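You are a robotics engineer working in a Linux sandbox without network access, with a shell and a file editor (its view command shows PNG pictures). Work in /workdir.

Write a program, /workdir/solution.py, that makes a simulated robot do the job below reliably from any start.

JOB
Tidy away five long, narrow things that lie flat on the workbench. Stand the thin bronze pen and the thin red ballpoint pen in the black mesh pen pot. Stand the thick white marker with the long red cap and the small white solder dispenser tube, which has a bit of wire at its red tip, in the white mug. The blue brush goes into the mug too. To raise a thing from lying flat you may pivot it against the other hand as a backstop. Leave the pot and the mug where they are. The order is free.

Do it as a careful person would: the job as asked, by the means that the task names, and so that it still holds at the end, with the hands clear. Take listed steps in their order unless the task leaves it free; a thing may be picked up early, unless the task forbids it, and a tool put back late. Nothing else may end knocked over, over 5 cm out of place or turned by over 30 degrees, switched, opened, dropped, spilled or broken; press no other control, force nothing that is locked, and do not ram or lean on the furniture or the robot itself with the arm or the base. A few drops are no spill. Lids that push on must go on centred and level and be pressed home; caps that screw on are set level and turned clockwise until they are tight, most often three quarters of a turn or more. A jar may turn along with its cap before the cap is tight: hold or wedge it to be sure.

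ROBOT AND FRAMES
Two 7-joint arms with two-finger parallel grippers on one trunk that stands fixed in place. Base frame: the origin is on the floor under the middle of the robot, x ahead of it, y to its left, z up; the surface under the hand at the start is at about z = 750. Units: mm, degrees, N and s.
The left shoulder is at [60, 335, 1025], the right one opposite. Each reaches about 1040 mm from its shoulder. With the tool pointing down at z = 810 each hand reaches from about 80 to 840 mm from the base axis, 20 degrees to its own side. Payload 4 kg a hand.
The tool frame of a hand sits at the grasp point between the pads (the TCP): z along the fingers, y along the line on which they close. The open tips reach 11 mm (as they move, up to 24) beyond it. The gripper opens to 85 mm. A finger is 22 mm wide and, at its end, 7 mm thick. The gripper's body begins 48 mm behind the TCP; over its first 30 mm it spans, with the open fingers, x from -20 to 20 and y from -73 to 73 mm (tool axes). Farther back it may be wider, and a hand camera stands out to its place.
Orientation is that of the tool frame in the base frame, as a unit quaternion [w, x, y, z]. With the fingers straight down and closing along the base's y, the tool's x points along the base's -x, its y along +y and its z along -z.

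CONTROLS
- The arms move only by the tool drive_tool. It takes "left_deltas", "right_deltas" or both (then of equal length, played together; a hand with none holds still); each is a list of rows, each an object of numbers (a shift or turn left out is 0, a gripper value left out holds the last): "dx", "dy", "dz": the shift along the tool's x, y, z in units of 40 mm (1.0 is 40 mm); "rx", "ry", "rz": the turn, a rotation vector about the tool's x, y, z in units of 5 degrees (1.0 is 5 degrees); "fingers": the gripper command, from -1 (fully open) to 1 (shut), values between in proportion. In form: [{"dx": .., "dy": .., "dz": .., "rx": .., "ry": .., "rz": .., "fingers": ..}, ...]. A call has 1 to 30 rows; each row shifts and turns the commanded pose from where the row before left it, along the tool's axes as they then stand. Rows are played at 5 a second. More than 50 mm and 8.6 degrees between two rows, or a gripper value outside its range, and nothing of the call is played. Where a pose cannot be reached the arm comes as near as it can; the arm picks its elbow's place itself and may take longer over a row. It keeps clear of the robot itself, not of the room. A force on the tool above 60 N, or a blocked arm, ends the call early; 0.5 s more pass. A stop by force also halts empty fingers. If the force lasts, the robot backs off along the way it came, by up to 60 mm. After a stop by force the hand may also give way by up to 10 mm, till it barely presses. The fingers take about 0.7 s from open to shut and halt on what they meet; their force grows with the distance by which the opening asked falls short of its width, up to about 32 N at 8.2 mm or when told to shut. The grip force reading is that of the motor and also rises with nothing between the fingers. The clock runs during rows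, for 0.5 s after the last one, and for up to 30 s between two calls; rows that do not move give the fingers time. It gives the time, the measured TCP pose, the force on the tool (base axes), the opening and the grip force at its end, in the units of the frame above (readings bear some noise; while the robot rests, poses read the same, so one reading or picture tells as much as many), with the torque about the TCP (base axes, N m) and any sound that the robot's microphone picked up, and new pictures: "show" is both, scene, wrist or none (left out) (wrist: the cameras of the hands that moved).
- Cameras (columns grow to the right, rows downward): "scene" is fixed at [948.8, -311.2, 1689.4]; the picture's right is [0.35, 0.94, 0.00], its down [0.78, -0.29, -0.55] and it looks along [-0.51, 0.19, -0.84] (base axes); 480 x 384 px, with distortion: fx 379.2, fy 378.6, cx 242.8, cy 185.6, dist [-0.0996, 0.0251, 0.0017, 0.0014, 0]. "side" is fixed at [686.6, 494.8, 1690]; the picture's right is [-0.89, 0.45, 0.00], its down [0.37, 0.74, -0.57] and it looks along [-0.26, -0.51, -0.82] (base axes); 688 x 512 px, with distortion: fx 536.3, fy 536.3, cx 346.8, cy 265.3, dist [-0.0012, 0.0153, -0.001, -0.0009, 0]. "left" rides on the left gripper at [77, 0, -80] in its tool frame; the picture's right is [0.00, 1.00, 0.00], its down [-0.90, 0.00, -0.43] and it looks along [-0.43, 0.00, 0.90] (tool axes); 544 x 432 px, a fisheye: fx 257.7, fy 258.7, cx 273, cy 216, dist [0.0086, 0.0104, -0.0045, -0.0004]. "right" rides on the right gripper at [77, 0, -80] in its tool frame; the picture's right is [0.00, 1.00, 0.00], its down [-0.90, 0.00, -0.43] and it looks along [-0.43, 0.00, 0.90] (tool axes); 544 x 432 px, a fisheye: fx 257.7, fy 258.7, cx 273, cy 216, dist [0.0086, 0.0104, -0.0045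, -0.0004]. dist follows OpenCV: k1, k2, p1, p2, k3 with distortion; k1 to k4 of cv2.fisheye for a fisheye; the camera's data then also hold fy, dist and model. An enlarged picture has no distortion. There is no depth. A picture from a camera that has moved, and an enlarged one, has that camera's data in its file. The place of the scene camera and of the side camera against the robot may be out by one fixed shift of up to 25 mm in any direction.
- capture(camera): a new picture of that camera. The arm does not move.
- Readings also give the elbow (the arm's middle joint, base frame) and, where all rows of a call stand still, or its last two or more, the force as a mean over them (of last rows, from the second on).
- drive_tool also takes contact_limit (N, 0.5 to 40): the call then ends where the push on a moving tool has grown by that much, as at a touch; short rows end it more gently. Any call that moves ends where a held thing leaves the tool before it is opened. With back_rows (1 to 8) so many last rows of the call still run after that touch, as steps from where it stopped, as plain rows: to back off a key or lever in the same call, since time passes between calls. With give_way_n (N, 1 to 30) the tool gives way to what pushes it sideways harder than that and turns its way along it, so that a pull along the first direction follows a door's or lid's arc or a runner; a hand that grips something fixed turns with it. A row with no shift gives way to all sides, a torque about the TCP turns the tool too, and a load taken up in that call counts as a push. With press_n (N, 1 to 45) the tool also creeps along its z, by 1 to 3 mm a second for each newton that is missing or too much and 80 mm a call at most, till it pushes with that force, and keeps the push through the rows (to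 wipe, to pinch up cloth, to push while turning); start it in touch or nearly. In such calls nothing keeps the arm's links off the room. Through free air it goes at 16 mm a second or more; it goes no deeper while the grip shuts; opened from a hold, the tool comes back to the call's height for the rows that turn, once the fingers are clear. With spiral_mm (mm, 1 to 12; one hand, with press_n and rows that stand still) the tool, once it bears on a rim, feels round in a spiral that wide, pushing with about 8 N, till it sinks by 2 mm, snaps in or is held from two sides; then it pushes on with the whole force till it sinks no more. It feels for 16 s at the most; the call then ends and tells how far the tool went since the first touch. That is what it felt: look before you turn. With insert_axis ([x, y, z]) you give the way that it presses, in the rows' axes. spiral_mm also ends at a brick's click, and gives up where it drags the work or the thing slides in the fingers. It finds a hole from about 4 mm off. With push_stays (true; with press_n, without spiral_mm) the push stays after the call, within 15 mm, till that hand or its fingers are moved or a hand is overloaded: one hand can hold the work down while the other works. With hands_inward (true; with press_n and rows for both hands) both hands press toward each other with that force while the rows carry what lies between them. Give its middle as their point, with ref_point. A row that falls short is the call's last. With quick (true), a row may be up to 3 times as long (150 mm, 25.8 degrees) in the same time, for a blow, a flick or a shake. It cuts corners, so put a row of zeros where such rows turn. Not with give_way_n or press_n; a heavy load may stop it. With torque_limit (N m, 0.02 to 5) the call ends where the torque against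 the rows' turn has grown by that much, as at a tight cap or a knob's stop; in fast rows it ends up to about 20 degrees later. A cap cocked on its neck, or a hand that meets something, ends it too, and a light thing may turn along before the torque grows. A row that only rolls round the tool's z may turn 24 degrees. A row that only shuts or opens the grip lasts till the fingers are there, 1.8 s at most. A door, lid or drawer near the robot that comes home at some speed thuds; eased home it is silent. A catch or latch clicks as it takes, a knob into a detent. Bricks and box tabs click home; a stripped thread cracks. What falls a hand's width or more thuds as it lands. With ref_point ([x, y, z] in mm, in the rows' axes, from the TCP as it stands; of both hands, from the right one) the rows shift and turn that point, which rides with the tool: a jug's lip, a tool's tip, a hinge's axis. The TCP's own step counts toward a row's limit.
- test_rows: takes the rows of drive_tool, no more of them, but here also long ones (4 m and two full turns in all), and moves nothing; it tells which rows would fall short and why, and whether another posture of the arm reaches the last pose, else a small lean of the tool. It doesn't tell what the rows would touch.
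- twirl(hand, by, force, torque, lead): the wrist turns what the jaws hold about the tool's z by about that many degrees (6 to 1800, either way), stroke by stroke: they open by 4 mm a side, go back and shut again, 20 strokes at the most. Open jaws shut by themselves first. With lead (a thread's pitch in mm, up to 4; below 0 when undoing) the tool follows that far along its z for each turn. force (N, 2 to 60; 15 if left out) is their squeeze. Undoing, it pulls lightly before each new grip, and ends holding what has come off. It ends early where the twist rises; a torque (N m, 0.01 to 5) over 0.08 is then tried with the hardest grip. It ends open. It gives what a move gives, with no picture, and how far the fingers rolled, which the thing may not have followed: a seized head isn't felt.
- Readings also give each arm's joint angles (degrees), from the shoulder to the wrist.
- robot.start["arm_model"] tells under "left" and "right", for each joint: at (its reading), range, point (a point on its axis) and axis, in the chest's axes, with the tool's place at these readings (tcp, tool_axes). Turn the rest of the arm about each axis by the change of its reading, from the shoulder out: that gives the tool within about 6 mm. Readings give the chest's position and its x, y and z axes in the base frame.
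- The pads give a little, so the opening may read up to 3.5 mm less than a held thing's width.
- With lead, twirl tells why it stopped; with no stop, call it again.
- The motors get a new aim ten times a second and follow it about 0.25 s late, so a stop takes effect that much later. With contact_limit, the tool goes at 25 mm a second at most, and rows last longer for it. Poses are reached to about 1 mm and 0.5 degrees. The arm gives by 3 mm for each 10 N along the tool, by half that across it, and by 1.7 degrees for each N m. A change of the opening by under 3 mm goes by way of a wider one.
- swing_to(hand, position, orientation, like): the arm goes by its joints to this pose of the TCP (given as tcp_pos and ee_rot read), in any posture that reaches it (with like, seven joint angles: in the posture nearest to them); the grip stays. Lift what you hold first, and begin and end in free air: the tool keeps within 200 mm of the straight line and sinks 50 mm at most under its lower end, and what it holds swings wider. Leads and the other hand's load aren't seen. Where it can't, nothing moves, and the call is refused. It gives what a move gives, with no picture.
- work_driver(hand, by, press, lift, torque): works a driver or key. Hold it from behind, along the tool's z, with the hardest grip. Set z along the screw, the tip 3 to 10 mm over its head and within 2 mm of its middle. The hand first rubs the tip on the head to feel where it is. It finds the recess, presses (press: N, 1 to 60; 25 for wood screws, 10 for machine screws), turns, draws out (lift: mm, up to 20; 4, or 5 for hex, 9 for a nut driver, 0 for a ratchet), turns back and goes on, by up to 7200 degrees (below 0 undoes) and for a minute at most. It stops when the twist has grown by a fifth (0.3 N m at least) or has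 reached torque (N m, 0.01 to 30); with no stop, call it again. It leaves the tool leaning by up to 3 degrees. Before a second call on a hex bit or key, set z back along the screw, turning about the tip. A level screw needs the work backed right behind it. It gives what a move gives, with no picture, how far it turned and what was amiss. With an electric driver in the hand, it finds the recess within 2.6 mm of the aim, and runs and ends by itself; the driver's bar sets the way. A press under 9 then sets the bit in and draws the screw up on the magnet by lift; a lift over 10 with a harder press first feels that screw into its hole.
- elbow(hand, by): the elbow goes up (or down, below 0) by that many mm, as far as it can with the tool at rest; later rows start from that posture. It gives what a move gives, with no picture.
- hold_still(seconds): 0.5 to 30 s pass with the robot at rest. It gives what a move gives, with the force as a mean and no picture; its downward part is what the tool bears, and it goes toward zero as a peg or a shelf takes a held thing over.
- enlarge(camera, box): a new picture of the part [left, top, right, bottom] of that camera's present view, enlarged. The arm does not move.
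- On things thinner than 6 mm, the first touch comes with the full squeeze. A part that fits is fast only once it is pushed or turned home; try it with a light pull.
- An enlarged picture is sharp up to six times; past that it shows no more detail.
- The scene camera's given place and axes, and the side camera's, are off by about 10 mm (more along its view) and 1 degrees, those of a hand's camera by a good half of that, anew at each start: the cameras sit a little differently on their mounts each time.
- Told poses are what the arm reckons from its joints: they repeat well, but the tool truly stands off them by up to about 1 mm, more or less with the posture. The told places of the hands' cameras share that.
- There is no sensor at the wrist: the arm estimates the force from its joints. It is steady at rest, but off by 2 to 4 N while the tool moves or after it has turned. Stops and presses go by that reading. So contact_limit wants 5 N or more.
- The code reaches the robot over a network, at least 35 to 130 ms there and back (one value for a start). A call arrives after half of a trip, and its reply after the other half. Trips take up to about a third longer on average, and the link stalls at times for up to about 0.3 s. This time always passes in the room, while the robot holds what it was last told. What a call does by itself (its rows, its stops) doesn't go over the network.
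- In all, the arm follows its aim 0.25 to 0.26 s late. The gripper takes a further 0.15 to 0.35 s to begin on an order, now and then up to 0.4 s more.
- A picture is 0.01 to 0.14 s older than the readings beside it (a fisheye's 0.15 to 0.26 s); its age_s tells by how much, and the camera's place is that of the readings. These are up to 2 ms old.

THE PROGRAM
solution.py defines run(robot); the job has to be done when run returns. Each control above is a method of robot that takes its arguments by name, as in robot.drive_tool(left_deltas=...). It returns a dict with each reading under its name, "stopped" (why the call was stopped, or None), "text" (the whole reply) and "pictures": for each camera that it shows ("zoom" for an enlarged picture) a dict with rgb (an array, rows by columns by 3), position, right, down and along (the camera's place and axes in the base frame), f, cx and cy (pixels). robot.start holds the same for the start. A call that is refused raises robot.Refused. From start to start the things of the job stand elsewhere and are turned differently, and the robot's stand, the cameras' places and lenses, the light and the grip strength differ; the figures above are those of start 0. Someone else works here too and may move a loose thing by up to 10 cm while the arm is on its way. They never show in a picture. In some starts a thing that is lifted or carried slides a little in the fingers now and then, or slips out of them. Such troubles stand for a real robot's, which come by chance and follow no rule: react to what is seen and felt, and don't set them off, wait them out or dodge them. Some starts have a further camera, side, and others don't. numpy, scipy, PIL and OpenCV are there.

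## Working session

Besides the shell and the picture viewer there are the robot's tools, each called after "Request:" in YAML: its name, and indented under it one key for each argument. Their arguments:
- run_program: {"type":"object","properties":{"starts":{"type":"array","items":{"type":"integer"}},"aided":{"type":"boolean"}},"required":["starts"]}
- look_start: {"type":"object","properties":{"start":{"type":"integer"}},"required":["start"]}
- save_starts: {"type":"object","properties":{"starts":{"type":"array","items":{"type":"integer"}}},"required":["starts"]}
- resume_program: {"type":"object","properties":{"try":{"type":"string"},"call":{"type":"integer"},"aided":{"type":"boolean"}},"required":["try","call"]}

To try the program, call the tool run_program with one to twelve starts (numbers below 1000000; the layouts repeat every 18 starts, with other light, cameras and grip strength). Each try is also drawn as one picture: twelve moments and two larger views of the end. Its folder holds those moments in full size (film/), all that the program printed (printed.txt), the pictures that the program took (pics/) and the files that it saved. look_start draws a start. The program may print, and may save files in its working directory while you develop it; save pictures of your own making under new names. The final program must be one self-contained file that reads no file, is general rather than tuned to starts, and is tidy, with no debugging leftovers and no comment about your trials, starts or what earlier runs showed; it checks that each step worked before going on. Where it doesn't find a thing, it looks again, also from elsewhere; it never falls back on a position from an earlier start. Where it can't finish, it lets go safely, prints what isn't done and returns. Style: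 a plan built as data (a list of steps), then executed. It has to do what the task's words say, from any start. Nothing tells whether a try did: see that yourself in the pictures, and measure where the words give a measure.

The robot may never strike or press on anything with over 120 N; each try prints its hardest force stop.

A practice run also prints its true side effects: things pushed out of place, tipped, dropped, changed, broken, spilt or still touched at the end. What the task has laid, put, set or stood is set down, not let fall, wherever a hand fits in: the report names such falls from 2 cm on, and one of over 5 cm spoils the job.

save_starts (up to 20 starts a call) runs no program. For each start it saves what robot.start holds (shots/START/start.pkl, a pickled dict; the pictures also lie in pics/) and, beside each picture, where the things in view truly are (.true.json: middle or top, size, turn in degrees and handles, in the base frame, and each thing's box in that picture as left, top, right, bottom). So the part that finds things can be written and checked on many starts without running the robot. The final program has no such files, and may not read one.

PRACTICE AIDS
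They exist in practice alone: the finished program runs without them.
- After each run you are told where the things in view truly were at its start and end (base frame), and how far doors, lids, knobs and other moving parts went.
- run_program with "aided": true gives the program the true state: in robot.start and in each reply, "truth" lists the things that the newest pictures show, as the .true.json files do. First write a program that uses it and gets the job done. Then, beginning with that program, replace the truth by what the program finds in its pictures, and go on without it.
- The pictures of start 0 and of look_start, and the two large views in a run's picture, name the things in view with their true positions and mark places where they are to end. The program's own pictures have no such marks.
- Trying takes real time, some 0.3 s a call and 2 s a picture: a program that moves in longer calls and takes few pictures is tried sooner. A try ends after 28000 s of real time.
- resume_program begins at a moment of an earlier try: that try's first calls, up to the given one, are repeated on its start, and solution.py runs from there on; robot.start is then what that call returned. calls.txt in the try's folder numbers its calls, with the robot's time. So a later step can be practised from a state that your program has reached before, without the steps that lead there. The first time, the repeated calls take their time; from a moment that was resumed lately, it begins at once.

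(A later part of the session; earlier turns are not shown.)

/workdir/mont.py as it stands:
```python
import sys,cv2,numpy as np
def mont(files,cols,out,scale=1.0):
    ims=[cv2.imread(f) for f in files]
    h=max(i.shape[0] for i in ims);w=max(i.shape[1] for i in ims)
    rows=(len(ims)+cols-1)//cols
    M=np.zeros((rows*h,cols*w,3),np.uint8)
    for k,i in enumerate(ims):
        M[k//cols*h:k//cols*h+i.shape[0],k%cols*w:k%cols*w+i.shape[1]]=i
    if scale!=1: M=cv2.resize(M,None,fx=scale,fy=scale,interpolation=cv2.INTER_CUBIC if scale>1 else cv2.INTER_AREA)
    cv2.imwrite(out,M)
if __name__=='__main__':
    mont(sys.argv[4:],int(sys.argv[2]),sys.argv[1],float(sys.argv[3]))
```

View /workdir/v/a.png

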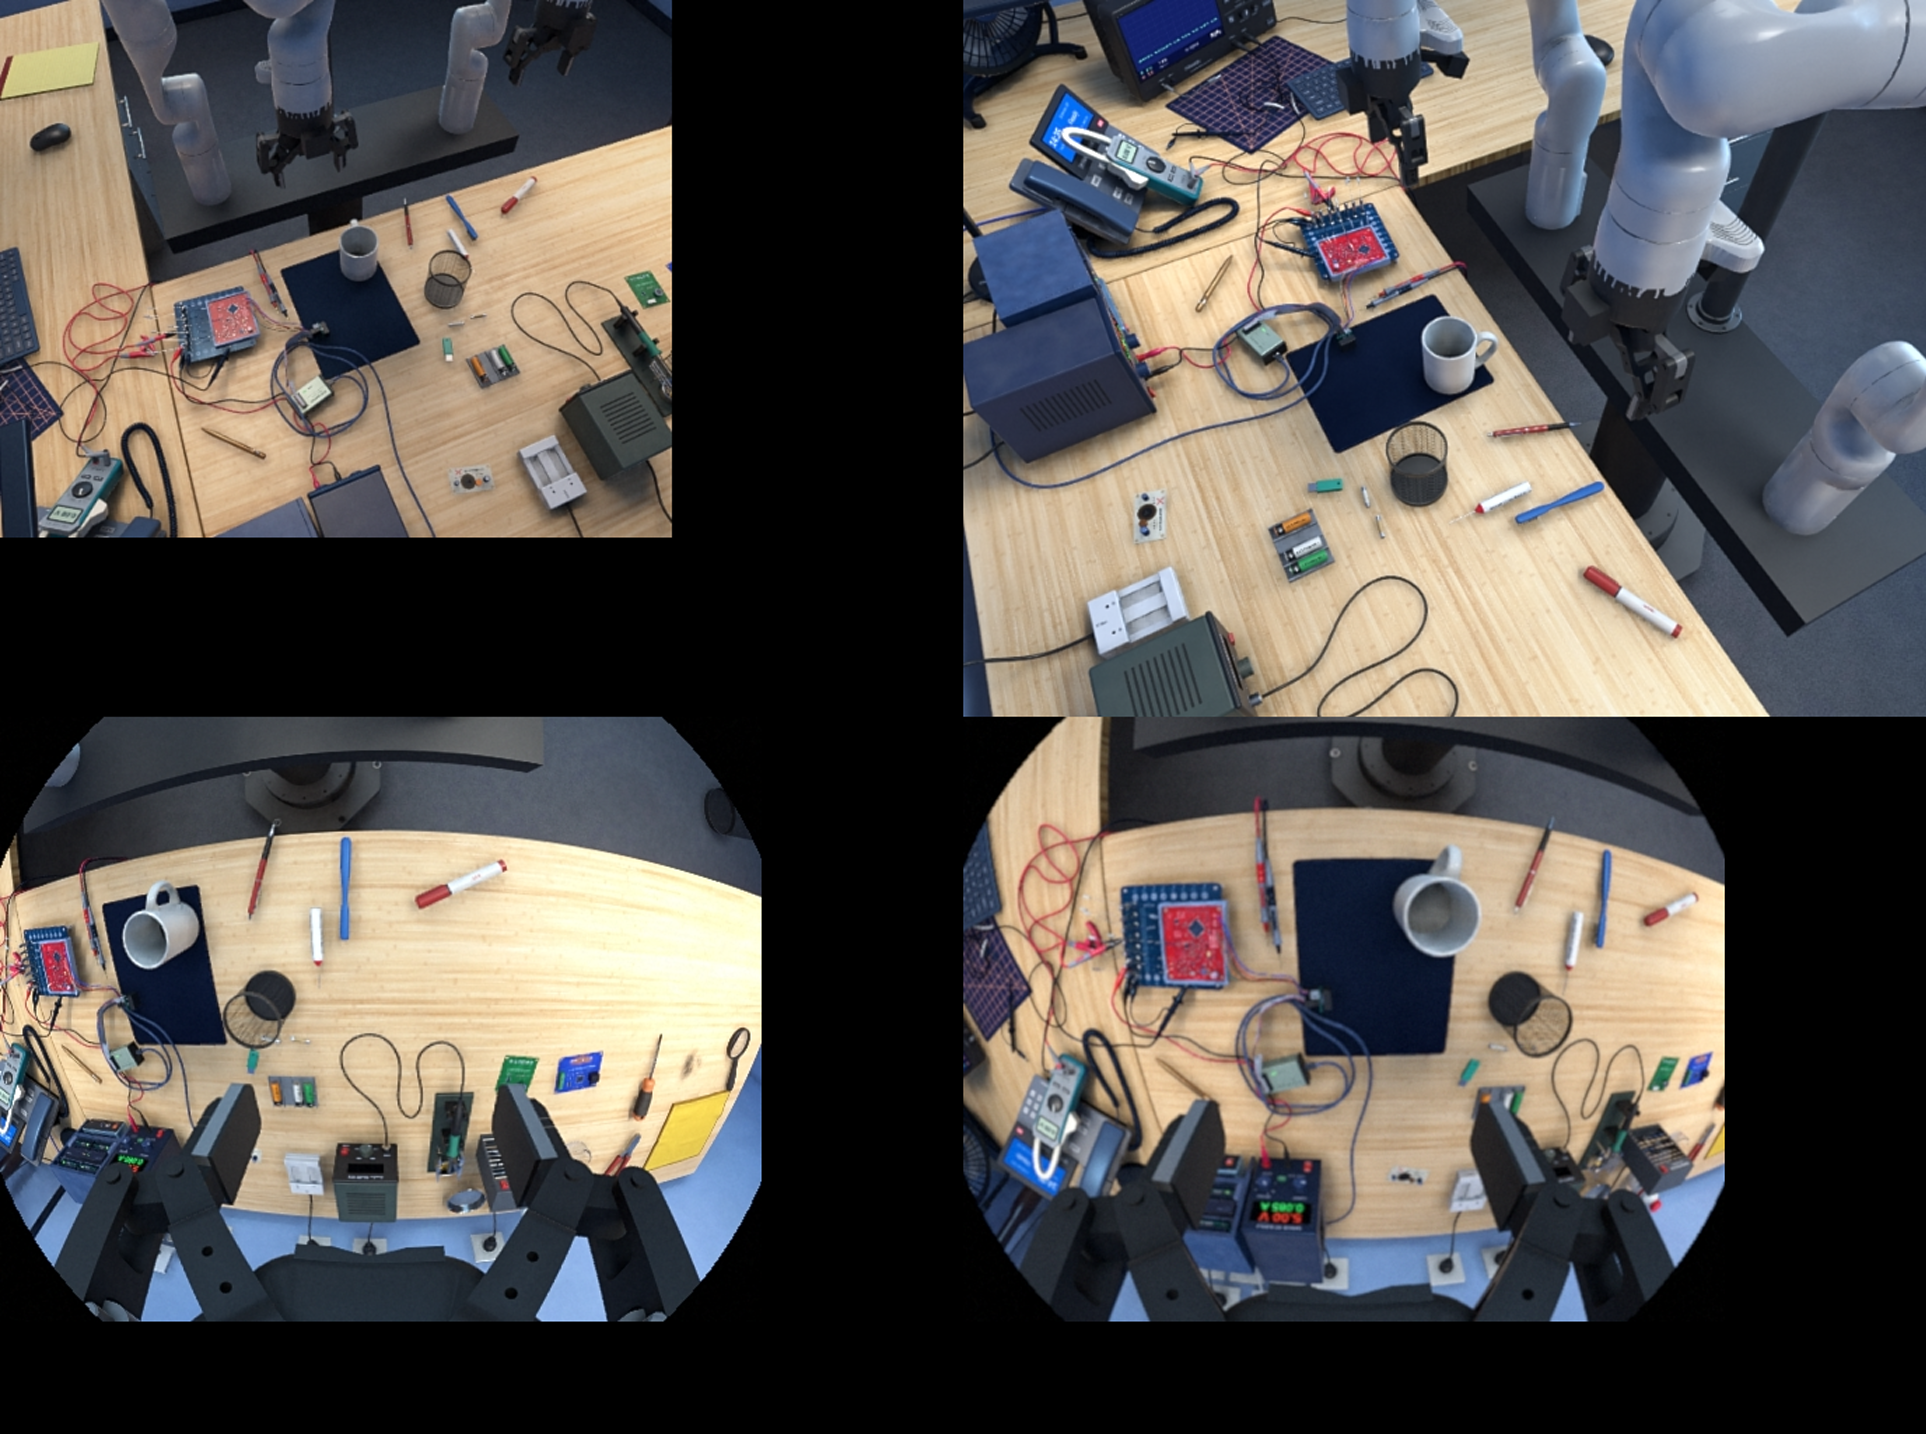

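View /workdir/v/b.png

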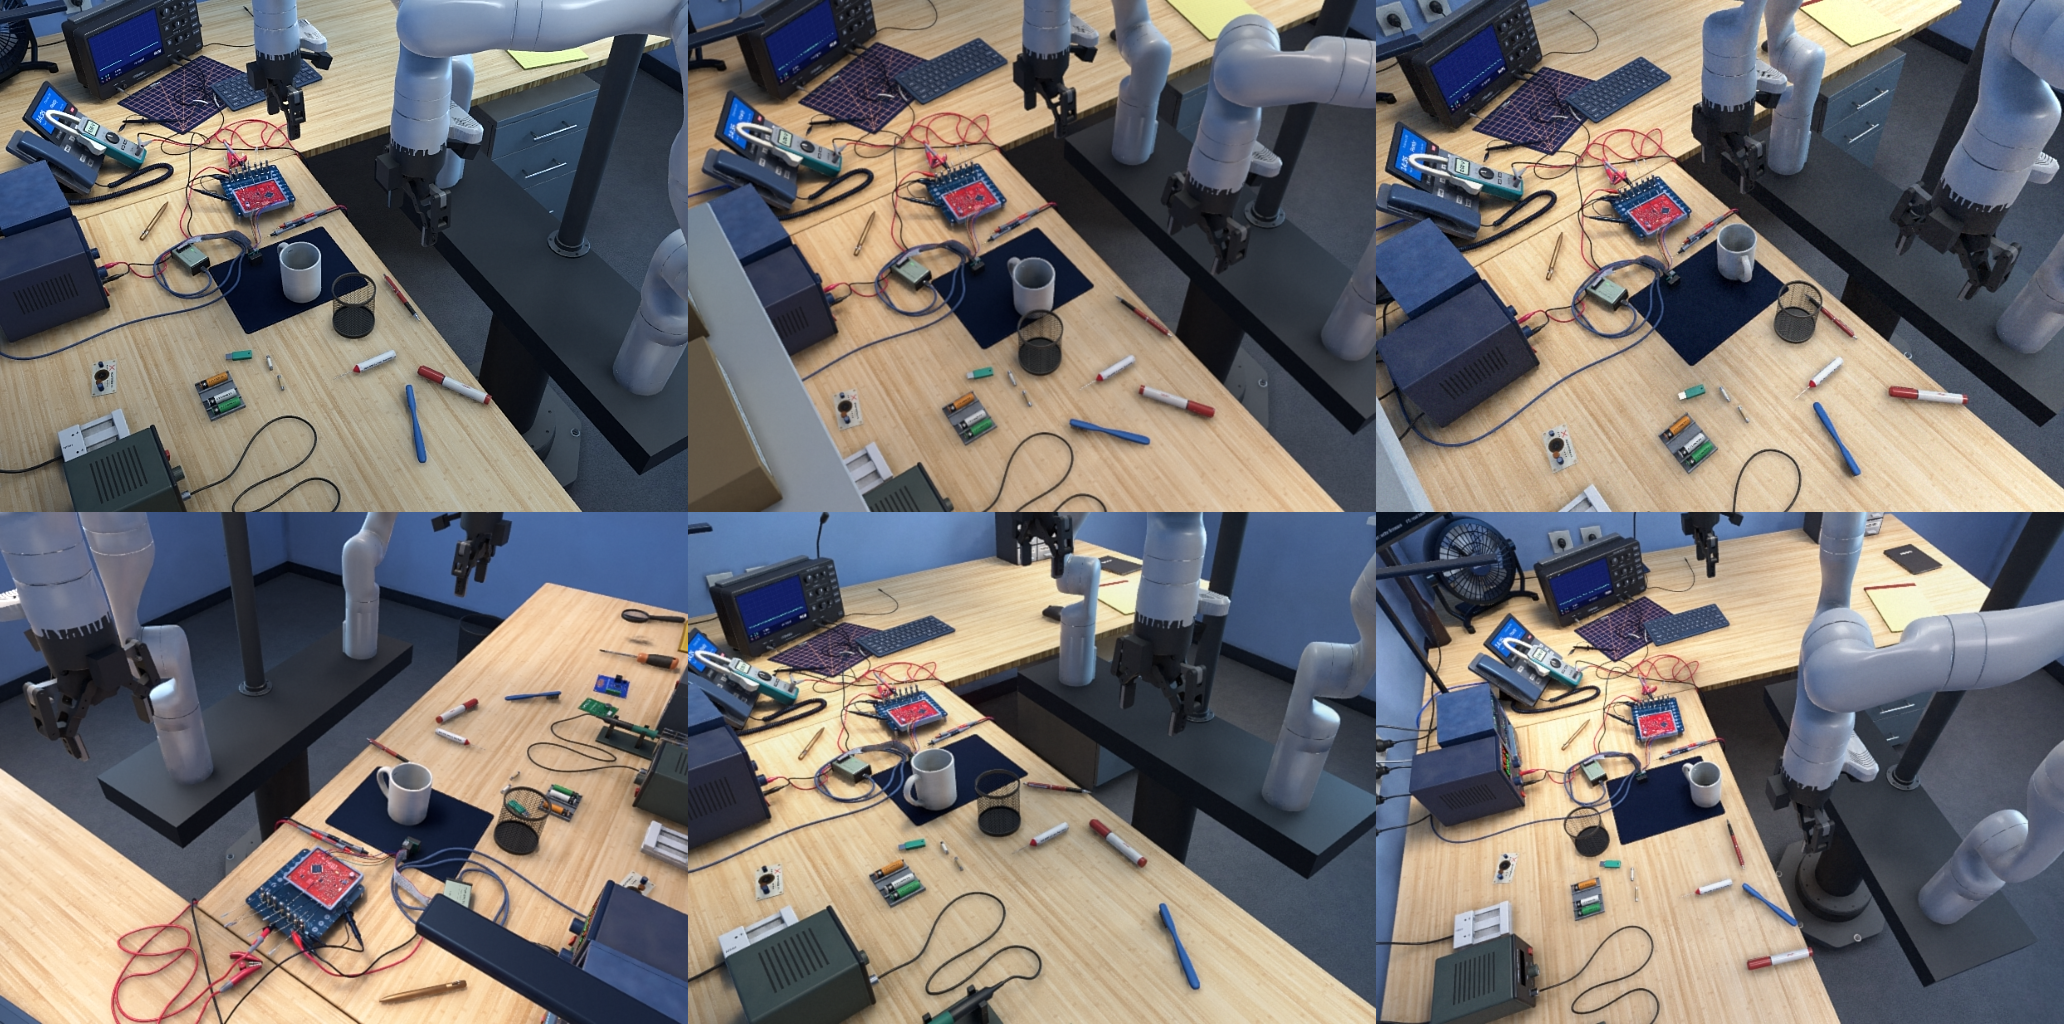

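```bash
cd /workdir; mkdir -p dev; cat > dev/base.py <<'E'
import numpy as np, cv2, pickle, time, os
from scipy.spatial.transform import Rotation as Rot
def qR(q): return Rot.from_quat([q[1],q[2],q[3],q[0]]).as_matrix()
def Rq(R):
    q=Rot.from_matrix(R).as_quat(); return [float(q[3]),float(q[0]),float(q[1]),float(q[2])]
def tool_R(az,tilt):
    """tool x (camera side) points to azimuth az; tilt>0 swings z toward az"""
    a,t=np.radians([az,tilt]); d=np.array([np.cos(a),np.sin(a),0]); dn=np.array([0,0,-1.])
    z=np.cos(t)*dn+np.sin(t)*d; x=np.cos(t)*d-np.sin(t)*dn
    return np.column_stack([x,np.cross(z,x),z])
def fing(w): return float(np.clip(1-2*w/85,-1,1))
class Bot:
    def __init__(s,robot):
        s.r=robot; s.last=robot.start; s.log=[]; s.n=0
    def pose(s,h): return np.array(s.last[h+'_tcp_pos'],float),qR(s.last[h+'_ee_rot'])
    def call(s,name,**k):
        t=time.time(); r=getattr(s.r,name)(**k)
        if 'left_tcp_pos' in r: s.last=r
        if r.get('stopped'): print('STOP',name,r['stopped'])
        return r
    def rows(s,p0,R0,p,R,mm=40,deg=7):
        rv=Rot.from_matrix(R0.T@R).as_rotvec()
        n=max(1,int(np.ceil(max(np.linalg.norm(p-p0)/mm,np.degrees(np.linalg.norm(rv))/deg))))
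        out=[]
        for i in range(n):
            Ri=R0@Rot.from_rotvec(rv*i/n).as_matrix()
            d=Ri.T@(p-p0)/n/40; w=np.degrees(rv)/n/5
            out.append(dict(zip(['dx','dy','dz','rx','ry','rz'],map(float,[*d,*w]))))
        return out
    def move(s,h,p,R=None,mm=40,deg=7,w=None,**k):
        p0,R0=s.pose(h); p=np.array(p,float)
        if R is None: R=R0
        rows=s.rows(p0,R0,p,R,mm,deg)
        if w is not None: rows[0]['fingers']=fing(w)
        for i in range(0,len(rows),30):
            r=s.call('drive_tool',**{h+'_deltas':rows[i:i+30]},**k)
            if r['stopped']: break
        p1,R1=s.pose(h)
        print(h,'move',p.round(1),'err',(p1-p).round(1),np.degrees(Rot.from_matrix(R1@R.T).as_rotvec()).round(1),'F',r[h+'_wrist_force'],'q',r[h+'_joint angles'],'t',r['t'])
        return r
    def grip(s,h,w):
        r=s.call('drive_tool',**{h+'_deltas':[{'fingers':fing(w)}]})
        print(h,'grip',w,r[h+'_opening'],r[h+'_grasp_force'],r[h+'_wrist_force'],r[h+'_tcp_pos'])
        return r
    def snap(s,cam,tag=''):
        r=s.call('capture',camera=cam)
        s.log.append(dict(tag=tag,cam=cam,pic=r['pictures'][cam],state={k:v for k,v in s.last.items() if k not in('pictures','text')},truth=r.get('truth')))
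        return r
    def save(s): pickle.dump(s.log,open('log.pkl','wb'))
def truth(r,name):
    T=r.get('truth')
    if isinstance(T,dict): T=T.get('things',T)
    for t in T:
        if t['name']==name: return t
E
cat > dev/e1.py <<'E'
def run(robot):
    b=Bot(robot)
    print(os.getcwd(), os.listdir('.'), os.path.exists('/workdir/dev'), os.cpu_count())
    print(type(robot.start.get('truth')), str(robot.start.get('truth'))[:300])
    print([m for m in dir(robot) if not m.startswith('_')])
    r=b.move('left',[430,200,900],tool_R(180,0)); print(r['text']); print(list(r))
    r=b.snap('left'); print(r['text']); print(list(r))
    r=b.call('enlarge',camera='left',box=[150,50,400,250]); print(r['text']); print({k:(v if k!='rgb' else v.shape) for k,v in r['pictures']['zoom'].items()})
    r=b.call('enlarge',camera='side',box=[340,280,540,470]); print(r['text']); print({k:(v if k!='rgb' else v.shape) for k,v in r['pictures']['zoom'].items()})
    r=b.call('test_rows',left_deltas=[{'dx':-5},{'dx':-10},{'rz':20}]); print(r)
    r=b.call('test_rows',left_deltas=[{'dx':-1},{'rz':-10}]); print(r)
    b.move('left',[430,200,900],tool_R(90,0)); b.snap('left')
    b.move('left',[430,200,900],tool_R(0,0)); b.snap('left')
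    b.move('left',[430,200,900],tool_R(0,30)); b.snap('left')
    b.grip('left',30); b.snap('left')
    b.grip('left',0); b.snap('left')
    b.grip('left',85)
    b.move('left',[430,300,1000],tool_R(0,0))
    b.move('right',[640,-430,1000],tool_R(180,0)); b.snap('right')
    b.move('right',[640,-430,900],tool_R(180,0)); b.snap('right')
    b.move('right',[640,-430,900],tool_R(90,0)); b.snap('right')
    b.move('right',[640,-430,900],tool_R(47,45)); b.snap('right')
    b.snap('scene'); b.snap('side')
    b.save()
E
cat dev/base.py dev/e1.py > solution.py
```

```text
(no output)
```

Request:
run_program:
  starts: [0]
  aided: true

```text
start 0: the program ran to its end; ended at 24 s after 28 calls; force stops 0; side effects: none; picture: runs/002_start0/film.png
truly, at the start (base frame, mm): bronze pen middle [664.0, -430.0, 755.0], turned -43.0 degrees; pen pot middle [517.0, 60.0, 799.0], turned 142.0 degrees; pen middle [330.0, 65.0, 755.0], turned 161.0 degrees; antistatic brush middle [360.0, 183.0, 756.0], turned -1.0 degrees; mug middle [379.0, -78.0, 799.0], turned 167.0 degrees; marker pen middle [350.0, 340.0, 759.0], turned -63.0 degrees; solder wire dispenser middle [448.0, 140.0, 758.0], turned -90.0 degrees; red hook-up wire middle [468.0, -286.0, 784.0]; blue hook-up wire middle [463.0, -283.0, 782.0]; black hook-up wire middle [470.0, -286.0, 781.0]; orange hook-up wire middle [475.0, -288.0, 778.0]; teal hook-up wire middle [478.0, -289.0, 775.0]; debug adapter middle [516.0, -212.0, 766.0], turned -180.0 degrees; ribbon cable middle [514.0, -237.0, 766.0], turned to -0.0 degrees (shut 0.0, open 80.0); ribbon cable middle [514.0, -254.0, 768.0], turned to 0.0 degrees (shut 0.0, open 80.0); leather desk pad middle [475.0, -138.0, 751.0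], turned -179.0 degrees
truly, at the end (base frame, mm): bronze pen middle [664.0, -430.0, 755.0], turned -43.0 degrees; pen pot middle [517.0, 60.0, 799.0], turned 142.0 degrees; pen middle [330.0, 65.0, 755.0], turned 161.0 degrees; antistatic brush middle [360.0, 183.0, 756.0], turned -1.0 degrees; mug middle [379.0, -78.0, 799.0], turned 167.0 degrees; marker pen middle [350.0, 340.0, 759.0], turned -63.0 degrees; solder wire dispenser middle [448.0, 140.0, 758.0], turned -90.0 degrees; black supply lead middle [634.0, -366.0, 765.0]; red supply lead middle [637.0, -369.0, 762.0]; probe earth lead middle [529.0, -448.0, 794.0]; channel one scope probe middle [528.0, -414.0, 786.0], turned 176.0 degrees; ribbon cable middle [621.0, -297.0, 781.0], turned to -0.2 degrees (shut 0.0, open 80.0); ribbon cable middle [600.0, -301.0, 777.0], turned to 0.1 degrees (shut 0.0, open 80.0); ribbon cable plug middle [641.0, -291.0, 779.0], turned -73.0 degrees; ribbon cable middle [583.0, -301.0, 775.0], turned to -0.1 degrees (shut 0.0, open 80.0); probe earth clip middle [492.0, -466.0, 785.0], turned 176.0 degrees
truly, parts that move: ribbon cable turns from 0 (shut) to 80 (open) degrees: -0 at the start, -0 to -0 on the way, -0 at the end; ribbon cable turns from 0 (shut) to 80 (open) degrees: 0 at the start, 0 to 0 on the way, 0 at the end; ribbon cable turns from 0 (shut) to 80 (open) degrees: -0.2 at the start, -0.2 to -0.2 on the way, -0.2 at the end; ribbon cable turns from 0 (shut) to 80 (open) degrees: 0.1 at the start, 0.1 to 0.1 on the way, 0.1 at the end; third computer tray slides from 0 (shut) to 85 (open) mm: 0 at the start, 0 to 0 on the way, 0 at the end; ribbon cable turns from 0 (shut) to 80 (open) degrees: -0.1 at the start, -0.1 to -0.1 on the way, -0.1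 at the end
 -11.0, 'tilt': 90, 'foot_top_z': [750.0, 756.0]}, {'name': 'soldering iron cord', 'centre': [671.0, 262.0, 757.0], 'corners': [[619.0, 166.0, 752.0], [806.0, 240.0, 775.0], [679.0, 361.0, 794.0], [599.0, 335.0, 753.0]], 'top_z': 795.0}, {'name': 'usb stick', 'centre': [639.0, 9.0, 754.0], 'size': [17.0, 8.0, 48.0], 'yaw': -110.0, 'tilt': 90, 'foot_top_z': [750.0, 758.0]}, {'name': 'rechargeable battery', 'centre': [700.0, 105.0, 760.0], 'size': [14.0, 14.0, 50.0], 'yaw': 90.0, 'tilt': 90, 'foot_top_z': [753.0, 767.0]}, {'name': 'rechargeable battery', 'centre': [700.0, 85.0, 760.0], 'size': [14.0, 14.0, 50.0], 'yaw': 90.0, 'tilt': 90, 'foot_top_z': [753.0, 767.0]}, {'name': 'battery tray', 'centre': [700.0, 75.0, 754.0], 'size': [64.0, 84.0, 8.0], 'yaw': -180.0, 'tilt': 0, 'foot_top_z': [750.0, 758.0]}, {'name': 'rechargeable battery', 'centre': [700.0, 45.0, 760.0], 'size': [14.0, 14.0, 50.0], 'yaw': 90.0, 'tilt': 90, 'foot_top_z': [753.0, 767.0]}, {'name': 'red hook-up wire', 'centre': [468.0, -286.0, 784.0], 'corners': [[411.0, -330.0, 784.0], [511.0, -233.0, 761.0], [510.0, -227.0, 761.0], [411.0, -330.0, 784.0]], 'top_z': 800.0}], 'pictures': {}}
left move [430. 200. 900.] err [0.6 0.  0.3] [-0.3 -0.2  0.2] F [2.1, -2.8, -1.3] q [-18.3, 86.2, -120.9, 108.3, 75.6, 117.4, 175.4] t 6.1
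left move [430. 200. 900.] err [-1.3 -1.2  0. ] [-0.1 -0.3 89.5] F [1.7, -2.7, -1.3] q [-18.0, 86.0, -120.6, 108.5, 75.5, 117.4, 175.4] t 7.0
left move [430. 200. 900.] err [-3.  -1.6 -0.9] [-23.6  22.6  86.6] F [2.0, -3.5, -1.8] q [-17.8, 85.8, -120.4, 109.3, 75.7, 117.3, 175.2] t 7.9
left grip 30 30.0 0.1 [1.7, -3.2, -2.0] [427.1, 198.5, 899.1]
left grip 0 0.0 24.7 [2.2, -3.5, -2.0] [427.1, 198.5, 899.1]
left grip 85 85.0 0.1 [1.7, -3.3, -2.0] [427.1, 198.5, 899.1]
left move [ 430.  300. 1000.] err [  -3.8 -101.1  -99.9] [-0.4 -1.  89. ] F [2.2, -2.7, -2.6] q [-17.8, 85.7, -120.5, 109.3, 75.5, 117.3, 175.0] t 13.7
right move [ 640. -430. 1000.] err [0.3 0.  0.4] [0.2 0.1 0. ] F [-1.3, -1.2, 0.8] q [-24.8, 45.7, -37.3, 53.7, 25.5, 87.5, 175.6] t 16.1
right move [ 640. -430.  900.] err [-0.4  0.4  0.5] [-0.2 -0.2  0. ] F [-0.7, -0.4, 3.0] q [-26.2, 49.3, -35.8, 66.3, 28.0, 72.3, 172.0] t 17.3
right move [ 640. -430.  900.] err [-0.2 -0.1  0. ] [-0.1  0.4  0.2] F [0.8, 1.0, 4.7] q [-17.1, 46.0, -15.1, 65.9, 11.6, 69.9, 92.4] t 20.6
right move [ 640. -430.  900.] err [-0.6 -0.1  0.1] [ 0.  -0.5 -0.4] F [1.5, -2.7, 5.2] q [-53.4, 47.8, -37.2, 92.8, -29.3, 36.8, 98.6] t 23.3
```

```bash
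cd /workdir; ls -R runs/002_start0 | head -60; cut -c1-700 runs/002_start0/printed.txt | head -70; cat runs/002_start0/calls.txt | cut -c1-200| head -12
```

```text
runs/002_start0:
calls.txt
film
film.png
log.pkl
pics
printed.txt
solution.py

runs/002_start0/film:
00_0s.png
01_0s.png
02_6s.png
03_6s.png
04_13s.png
05_13s.png
06_21s.png
07_21s.png
08_23s.png
09_23s.png
10_24s.png
11_24s.png

runs/002_start0/pics:
000_left.json
000_left.png
000_right.json
000_right.png
000_scene.json
000_scene.png
000_side.json
000_side.png
002_left.json
002_left.png
003_zoom.json
003_zoom.png
004_zoom.json
004_zoom.png
009_left.json
009_left.png
011_left.json
011_left.png
013_left.json
013_left.png
015_left.json
015_left.png
017_left.json
017_left.png
022_right.json
022_right.png
024_right.json
024_right.png
027_right.json
027_right.png
029_right.json
029_right.png
030_scene.json
030_scene.png
031_side.json
031_side.png
/workdir/runs/002_start0 ['.link', 'solution.py', 'printed.txt', 'pics'] True 2
<class 'list'> [{'name': 'bronze pen', 'centre': [664.0, -430.0, 755.0], 'size': [10.0, 10.0, 130.0], 'yaw': -43.0, 'tilt': 90, 'foot_top_z': [750.0, 760.0]}, {'name': 'pen pot', 'centre': [517.0, 60.0, 799.0], 'size': [80.0, 80.0, 98.0], 'yaw': 142.0, 'tilt': 0, 'foot_top_z': [750.0, 848.0]}, {'name': 'pen', 'cen
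['Refused', 'start']
left move [430. 200. 900.] err [-0.4 -0.5 -0.1] [0.  0.1 0.1] F [0.6, -0.5, 0.2] q [8.6, 22.6, -14.2, 108.9, 7.1, 49.5, 153.5] t 2.1
t: 2.1
left_tcp_pos: [429.6, 199.5, 899.9]
left_ee_rot: [-0.001, -0.001, 1.0, 0.0]
left_wrist_force: [0.6, -0.5, 0.2]
left_ft_torque: [0.1, 0.31, 0.02]
left_opening: 85.0
left_grasp_force: 0.1
left_joint angles: [8.6, 22.6, -14.2, 108.9, 7.1, 49.5, 153.5]
left_elbow: [219.3, 311.1, 1413.7]
right_tcp_pos: [424.5, -176.7, 1117.4]
right_ee_rot: [0.0, 0.0, 1.0, 0.0]
right_wrist_force: [1.8, -0.8, 0.1]
right_ft_torque: [0.07, 0.19, -0.03]
right_opening: 85.0
right_grasp_force: 0.1
right_joint angles: [-9.7, 15.5, -44.0, 79.8, 10.7, 88.9, 146.6]
right_elbow: [165.1, -355.0, 1431.0]
left joints allow a turn about the tool's z of: [80.0, -360.0]
chest position: [0.1, 0.1, 1024.8]
chest axes: [[1.0, 0.0, 0.0], [0.0, 1.0, 0.0], [0.0, 0.0, 1.0]]
['stopped', 'text', 't', 'left_tcp_pos', 'left_ee_rot', 'left_wrist_force', 'left_ft_torque', 'left_opening', 'left_grasp_force', 'left_joint angles', 'left_elbow', 'right_tcp_pos', 'right_ee_rot', 'right_wrist_force', 'right_ft_torque', 'right_opening', 'right_grasp_force', 'right_joint angles', 'right_elbow', "left joints allow a turn about the tool's z of", 'chest position', 'chest axes', 'truth', 'pictures']
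taken
['stopped', 'text', 'taken', 'truth', 'pictures']
1.71 times; it has an f, cx and cy of its own
{'position': array([353.7, 199.5, 980.9]), 'right': array([2.e-04, 1.e+00, 2.e-04]), 'down': array([ 9.032e-01, -3.000e-04,  4.292e-01]), 'along': array([ 4.292e-01,  1.000e-04, -9.032e-01]), 'f': 440.1, 'cx': 266.6, 'cy': 420.7, 'age_s': 0.22, 'rgb': (544, 544, 3)}
2.68 times; it has an f, cx and cy of its own
{'position': array([ 686.6,  494.8, 1690. ]), 'right': array([-0.894 ,  0.4481,  0.    ]), 'down': array([ 0.3685,  0.7352, -0.569 ]), 'along': array([-0.255 , -0.5087, -0.8223]), 'f': 1436.2, 'cx': 93.9, 'cy': -39.4, 'age_s': 0.05, 'rgb': (510, 688, 3)}
{'stopped': None, 'text': 'left hand would fall short: row 2, 3 (row 2: joint 4 at its end (1 is at the shoulder); short by 269.0 mm and 0.0 degrees; no clear posture reaches the last pose from here)', 'left hand would fall short': 'row 2, 3 (row 2: joint 4 at its end (1 is at the shoulder); short by 269.0 mm and 0.0 degrees; no clear posture reaches the last pose from here)', 'truth': [{'name': 'bronze pen', 'centre': [664.0, -430.0, 755.0], 'size': [10.0, 10.0, 130.0], 'yaw': -43.0, 'tilt': 90, 'foot_top_z': [750.0, 760.0]}, {'name': 'pen pot', 'centre': [517.0, 60.0, 799.0], 'size': [80.0, 80.0, 98.0], 'yaw': 142.0, 'tilt': 0, 'foot_top_z': [750.0, 848.0]}, {'name': 'pen', 'centre': [330.
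{'stopped': None, 'text': 'every row is in reach', 'every row is in reach': '', 'truth': [{'name': 'bronze pen', 'centre': [664.0, -430.0, 755.0], 'size': [10.0, 10.0, 130.0], 'yaw': -43.0, 'tilt': 90, 'foot_top_z': [750.0, 760.0]}, {'name': 'pen pot', 'centre': [517.0, 60.0, 799.0], 'size': [80.0, 80.0, 98.0], 'yaw': 142.0, 'tilt': 0, 'foot_top_z': [750.0, 848.0]}, {'name': 'pen', 'centre': [330.0, 65.0, 755.0], 'size': [142.0, 12.0, 10.0], 'yaw': 161.0, 'tilt': 0, 'foot_top_z': [750.0, 760.0]}, {'name': 'antistatic brush', 'centre': [360.0, 183.0, 756.0], 'size': [142.0, 15.0, 20.0], 'yaw': -1.0, 'tilt': 7, 'foot_top_z': [738.0, 773.0]}, {'name': 'mug', 'centre': [379.0, -78.0, 799.0], 'si
left move [430. 200. 900.] err [0.6 0.  0.3] [-0.3 -0.2  0.2] F [2.1, -2.8, -1.3] q [-18.3, 86.2, -120.9, 108.3, 75.6, 117.4, 175.4] t 6.1
left move [430. 200. 900.] err [-1.3 -1.2  0. ] [-0.1 -0.3 89.5] F [1.7, -2.7, -1.3] q [-18.0, 86.0, -120.6, 108.5, 75.5, 117.4, 175.4] t 7.0
left move [430. 200. 900.] err [-3.  -1.6 -0.9] [-23.6  22.6  86.6] F [2.0, -3.5, -1.8] q [-17.8, 85.8, -120.4, 109.3, 75.7, 117.3, 175.2] t 7.9
left grip 30 30.0 0.1 [1.7, -3.2, -2.0] [427.1, 198.5, 899.1]
left grip 0 0.0 24.7 [2.2, -3.5, -2.0] [427.1, 198.5, 899.1]
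left grip 85 85.0 0.1 [1.7, -3.3, -2.0] [427.1, 198.5, 899.1]
left move [ 430.  300. 1000.] err [  -3.8 -101.1  -99.9] [-0.4 -1.  89. ] F [2.2, -2.7, -2.6] q [-17.8, 85.7, -120.5, 109.3, 75.5, 117.3, 175.0] t 13.7
right move [ 640. -430. 1000.] err [0.3 0.  0.4] [0.2 0.1 0. ] F [-1.3, -1.2, 0.8] q [-24.8, 45.7, -37.3, 53.7, 25.5, 87.5, 175.6] t 16.1
right move [ 640. -430.  900.] err [-0.4  0.4  0.5] [-0.2 -0.2  0. ] F [-0.7, -0.4, 3.0] q [-26.2, 49.3, -35.8, 66.3, 28.0, 72.3, 172.0] t 17.3
right move [ 640. -430.  900.] err [-0.2 -0.1  0. ] [-0.1  0.4  0.2] F [0.8, 1.0, 4.7] q [-17.1, 46.0, -15.1, 65.9, 11.6, 69.9, 92.4] t 20.6
right move [ 640. -430.  900.] err [-0.6 -0.1  0.1] [ 0.  -0.5 -0.4] F [1.5, -2.7, 5.2] q [-53.4, 47.8, -37.2, 92.8, -29.3, 36.8, 98.6] t 23.3
1 2.1 s drive_tool
2 2.2 s capture
3 2.3 s enlarge
4 2.5 s enlarge
5 2.6 s test_rows
6 2.7 s test_rows
7 6.1 s drive_tool
8 6.2 s capture
9 7.0 s drive_tool
10 7.1 s capture
11 7.9 s drive_tool
12 8.0 s capture
```

```bash
cd /workdir; P=runs/002_start0/pics; python3 mont.py v/a.png 3 1 $P/{002_left,003_zoom,004_zoom,015_left,017_left,022_right,024_right,027_right,029_right}.png
```

```text
(no output)
```

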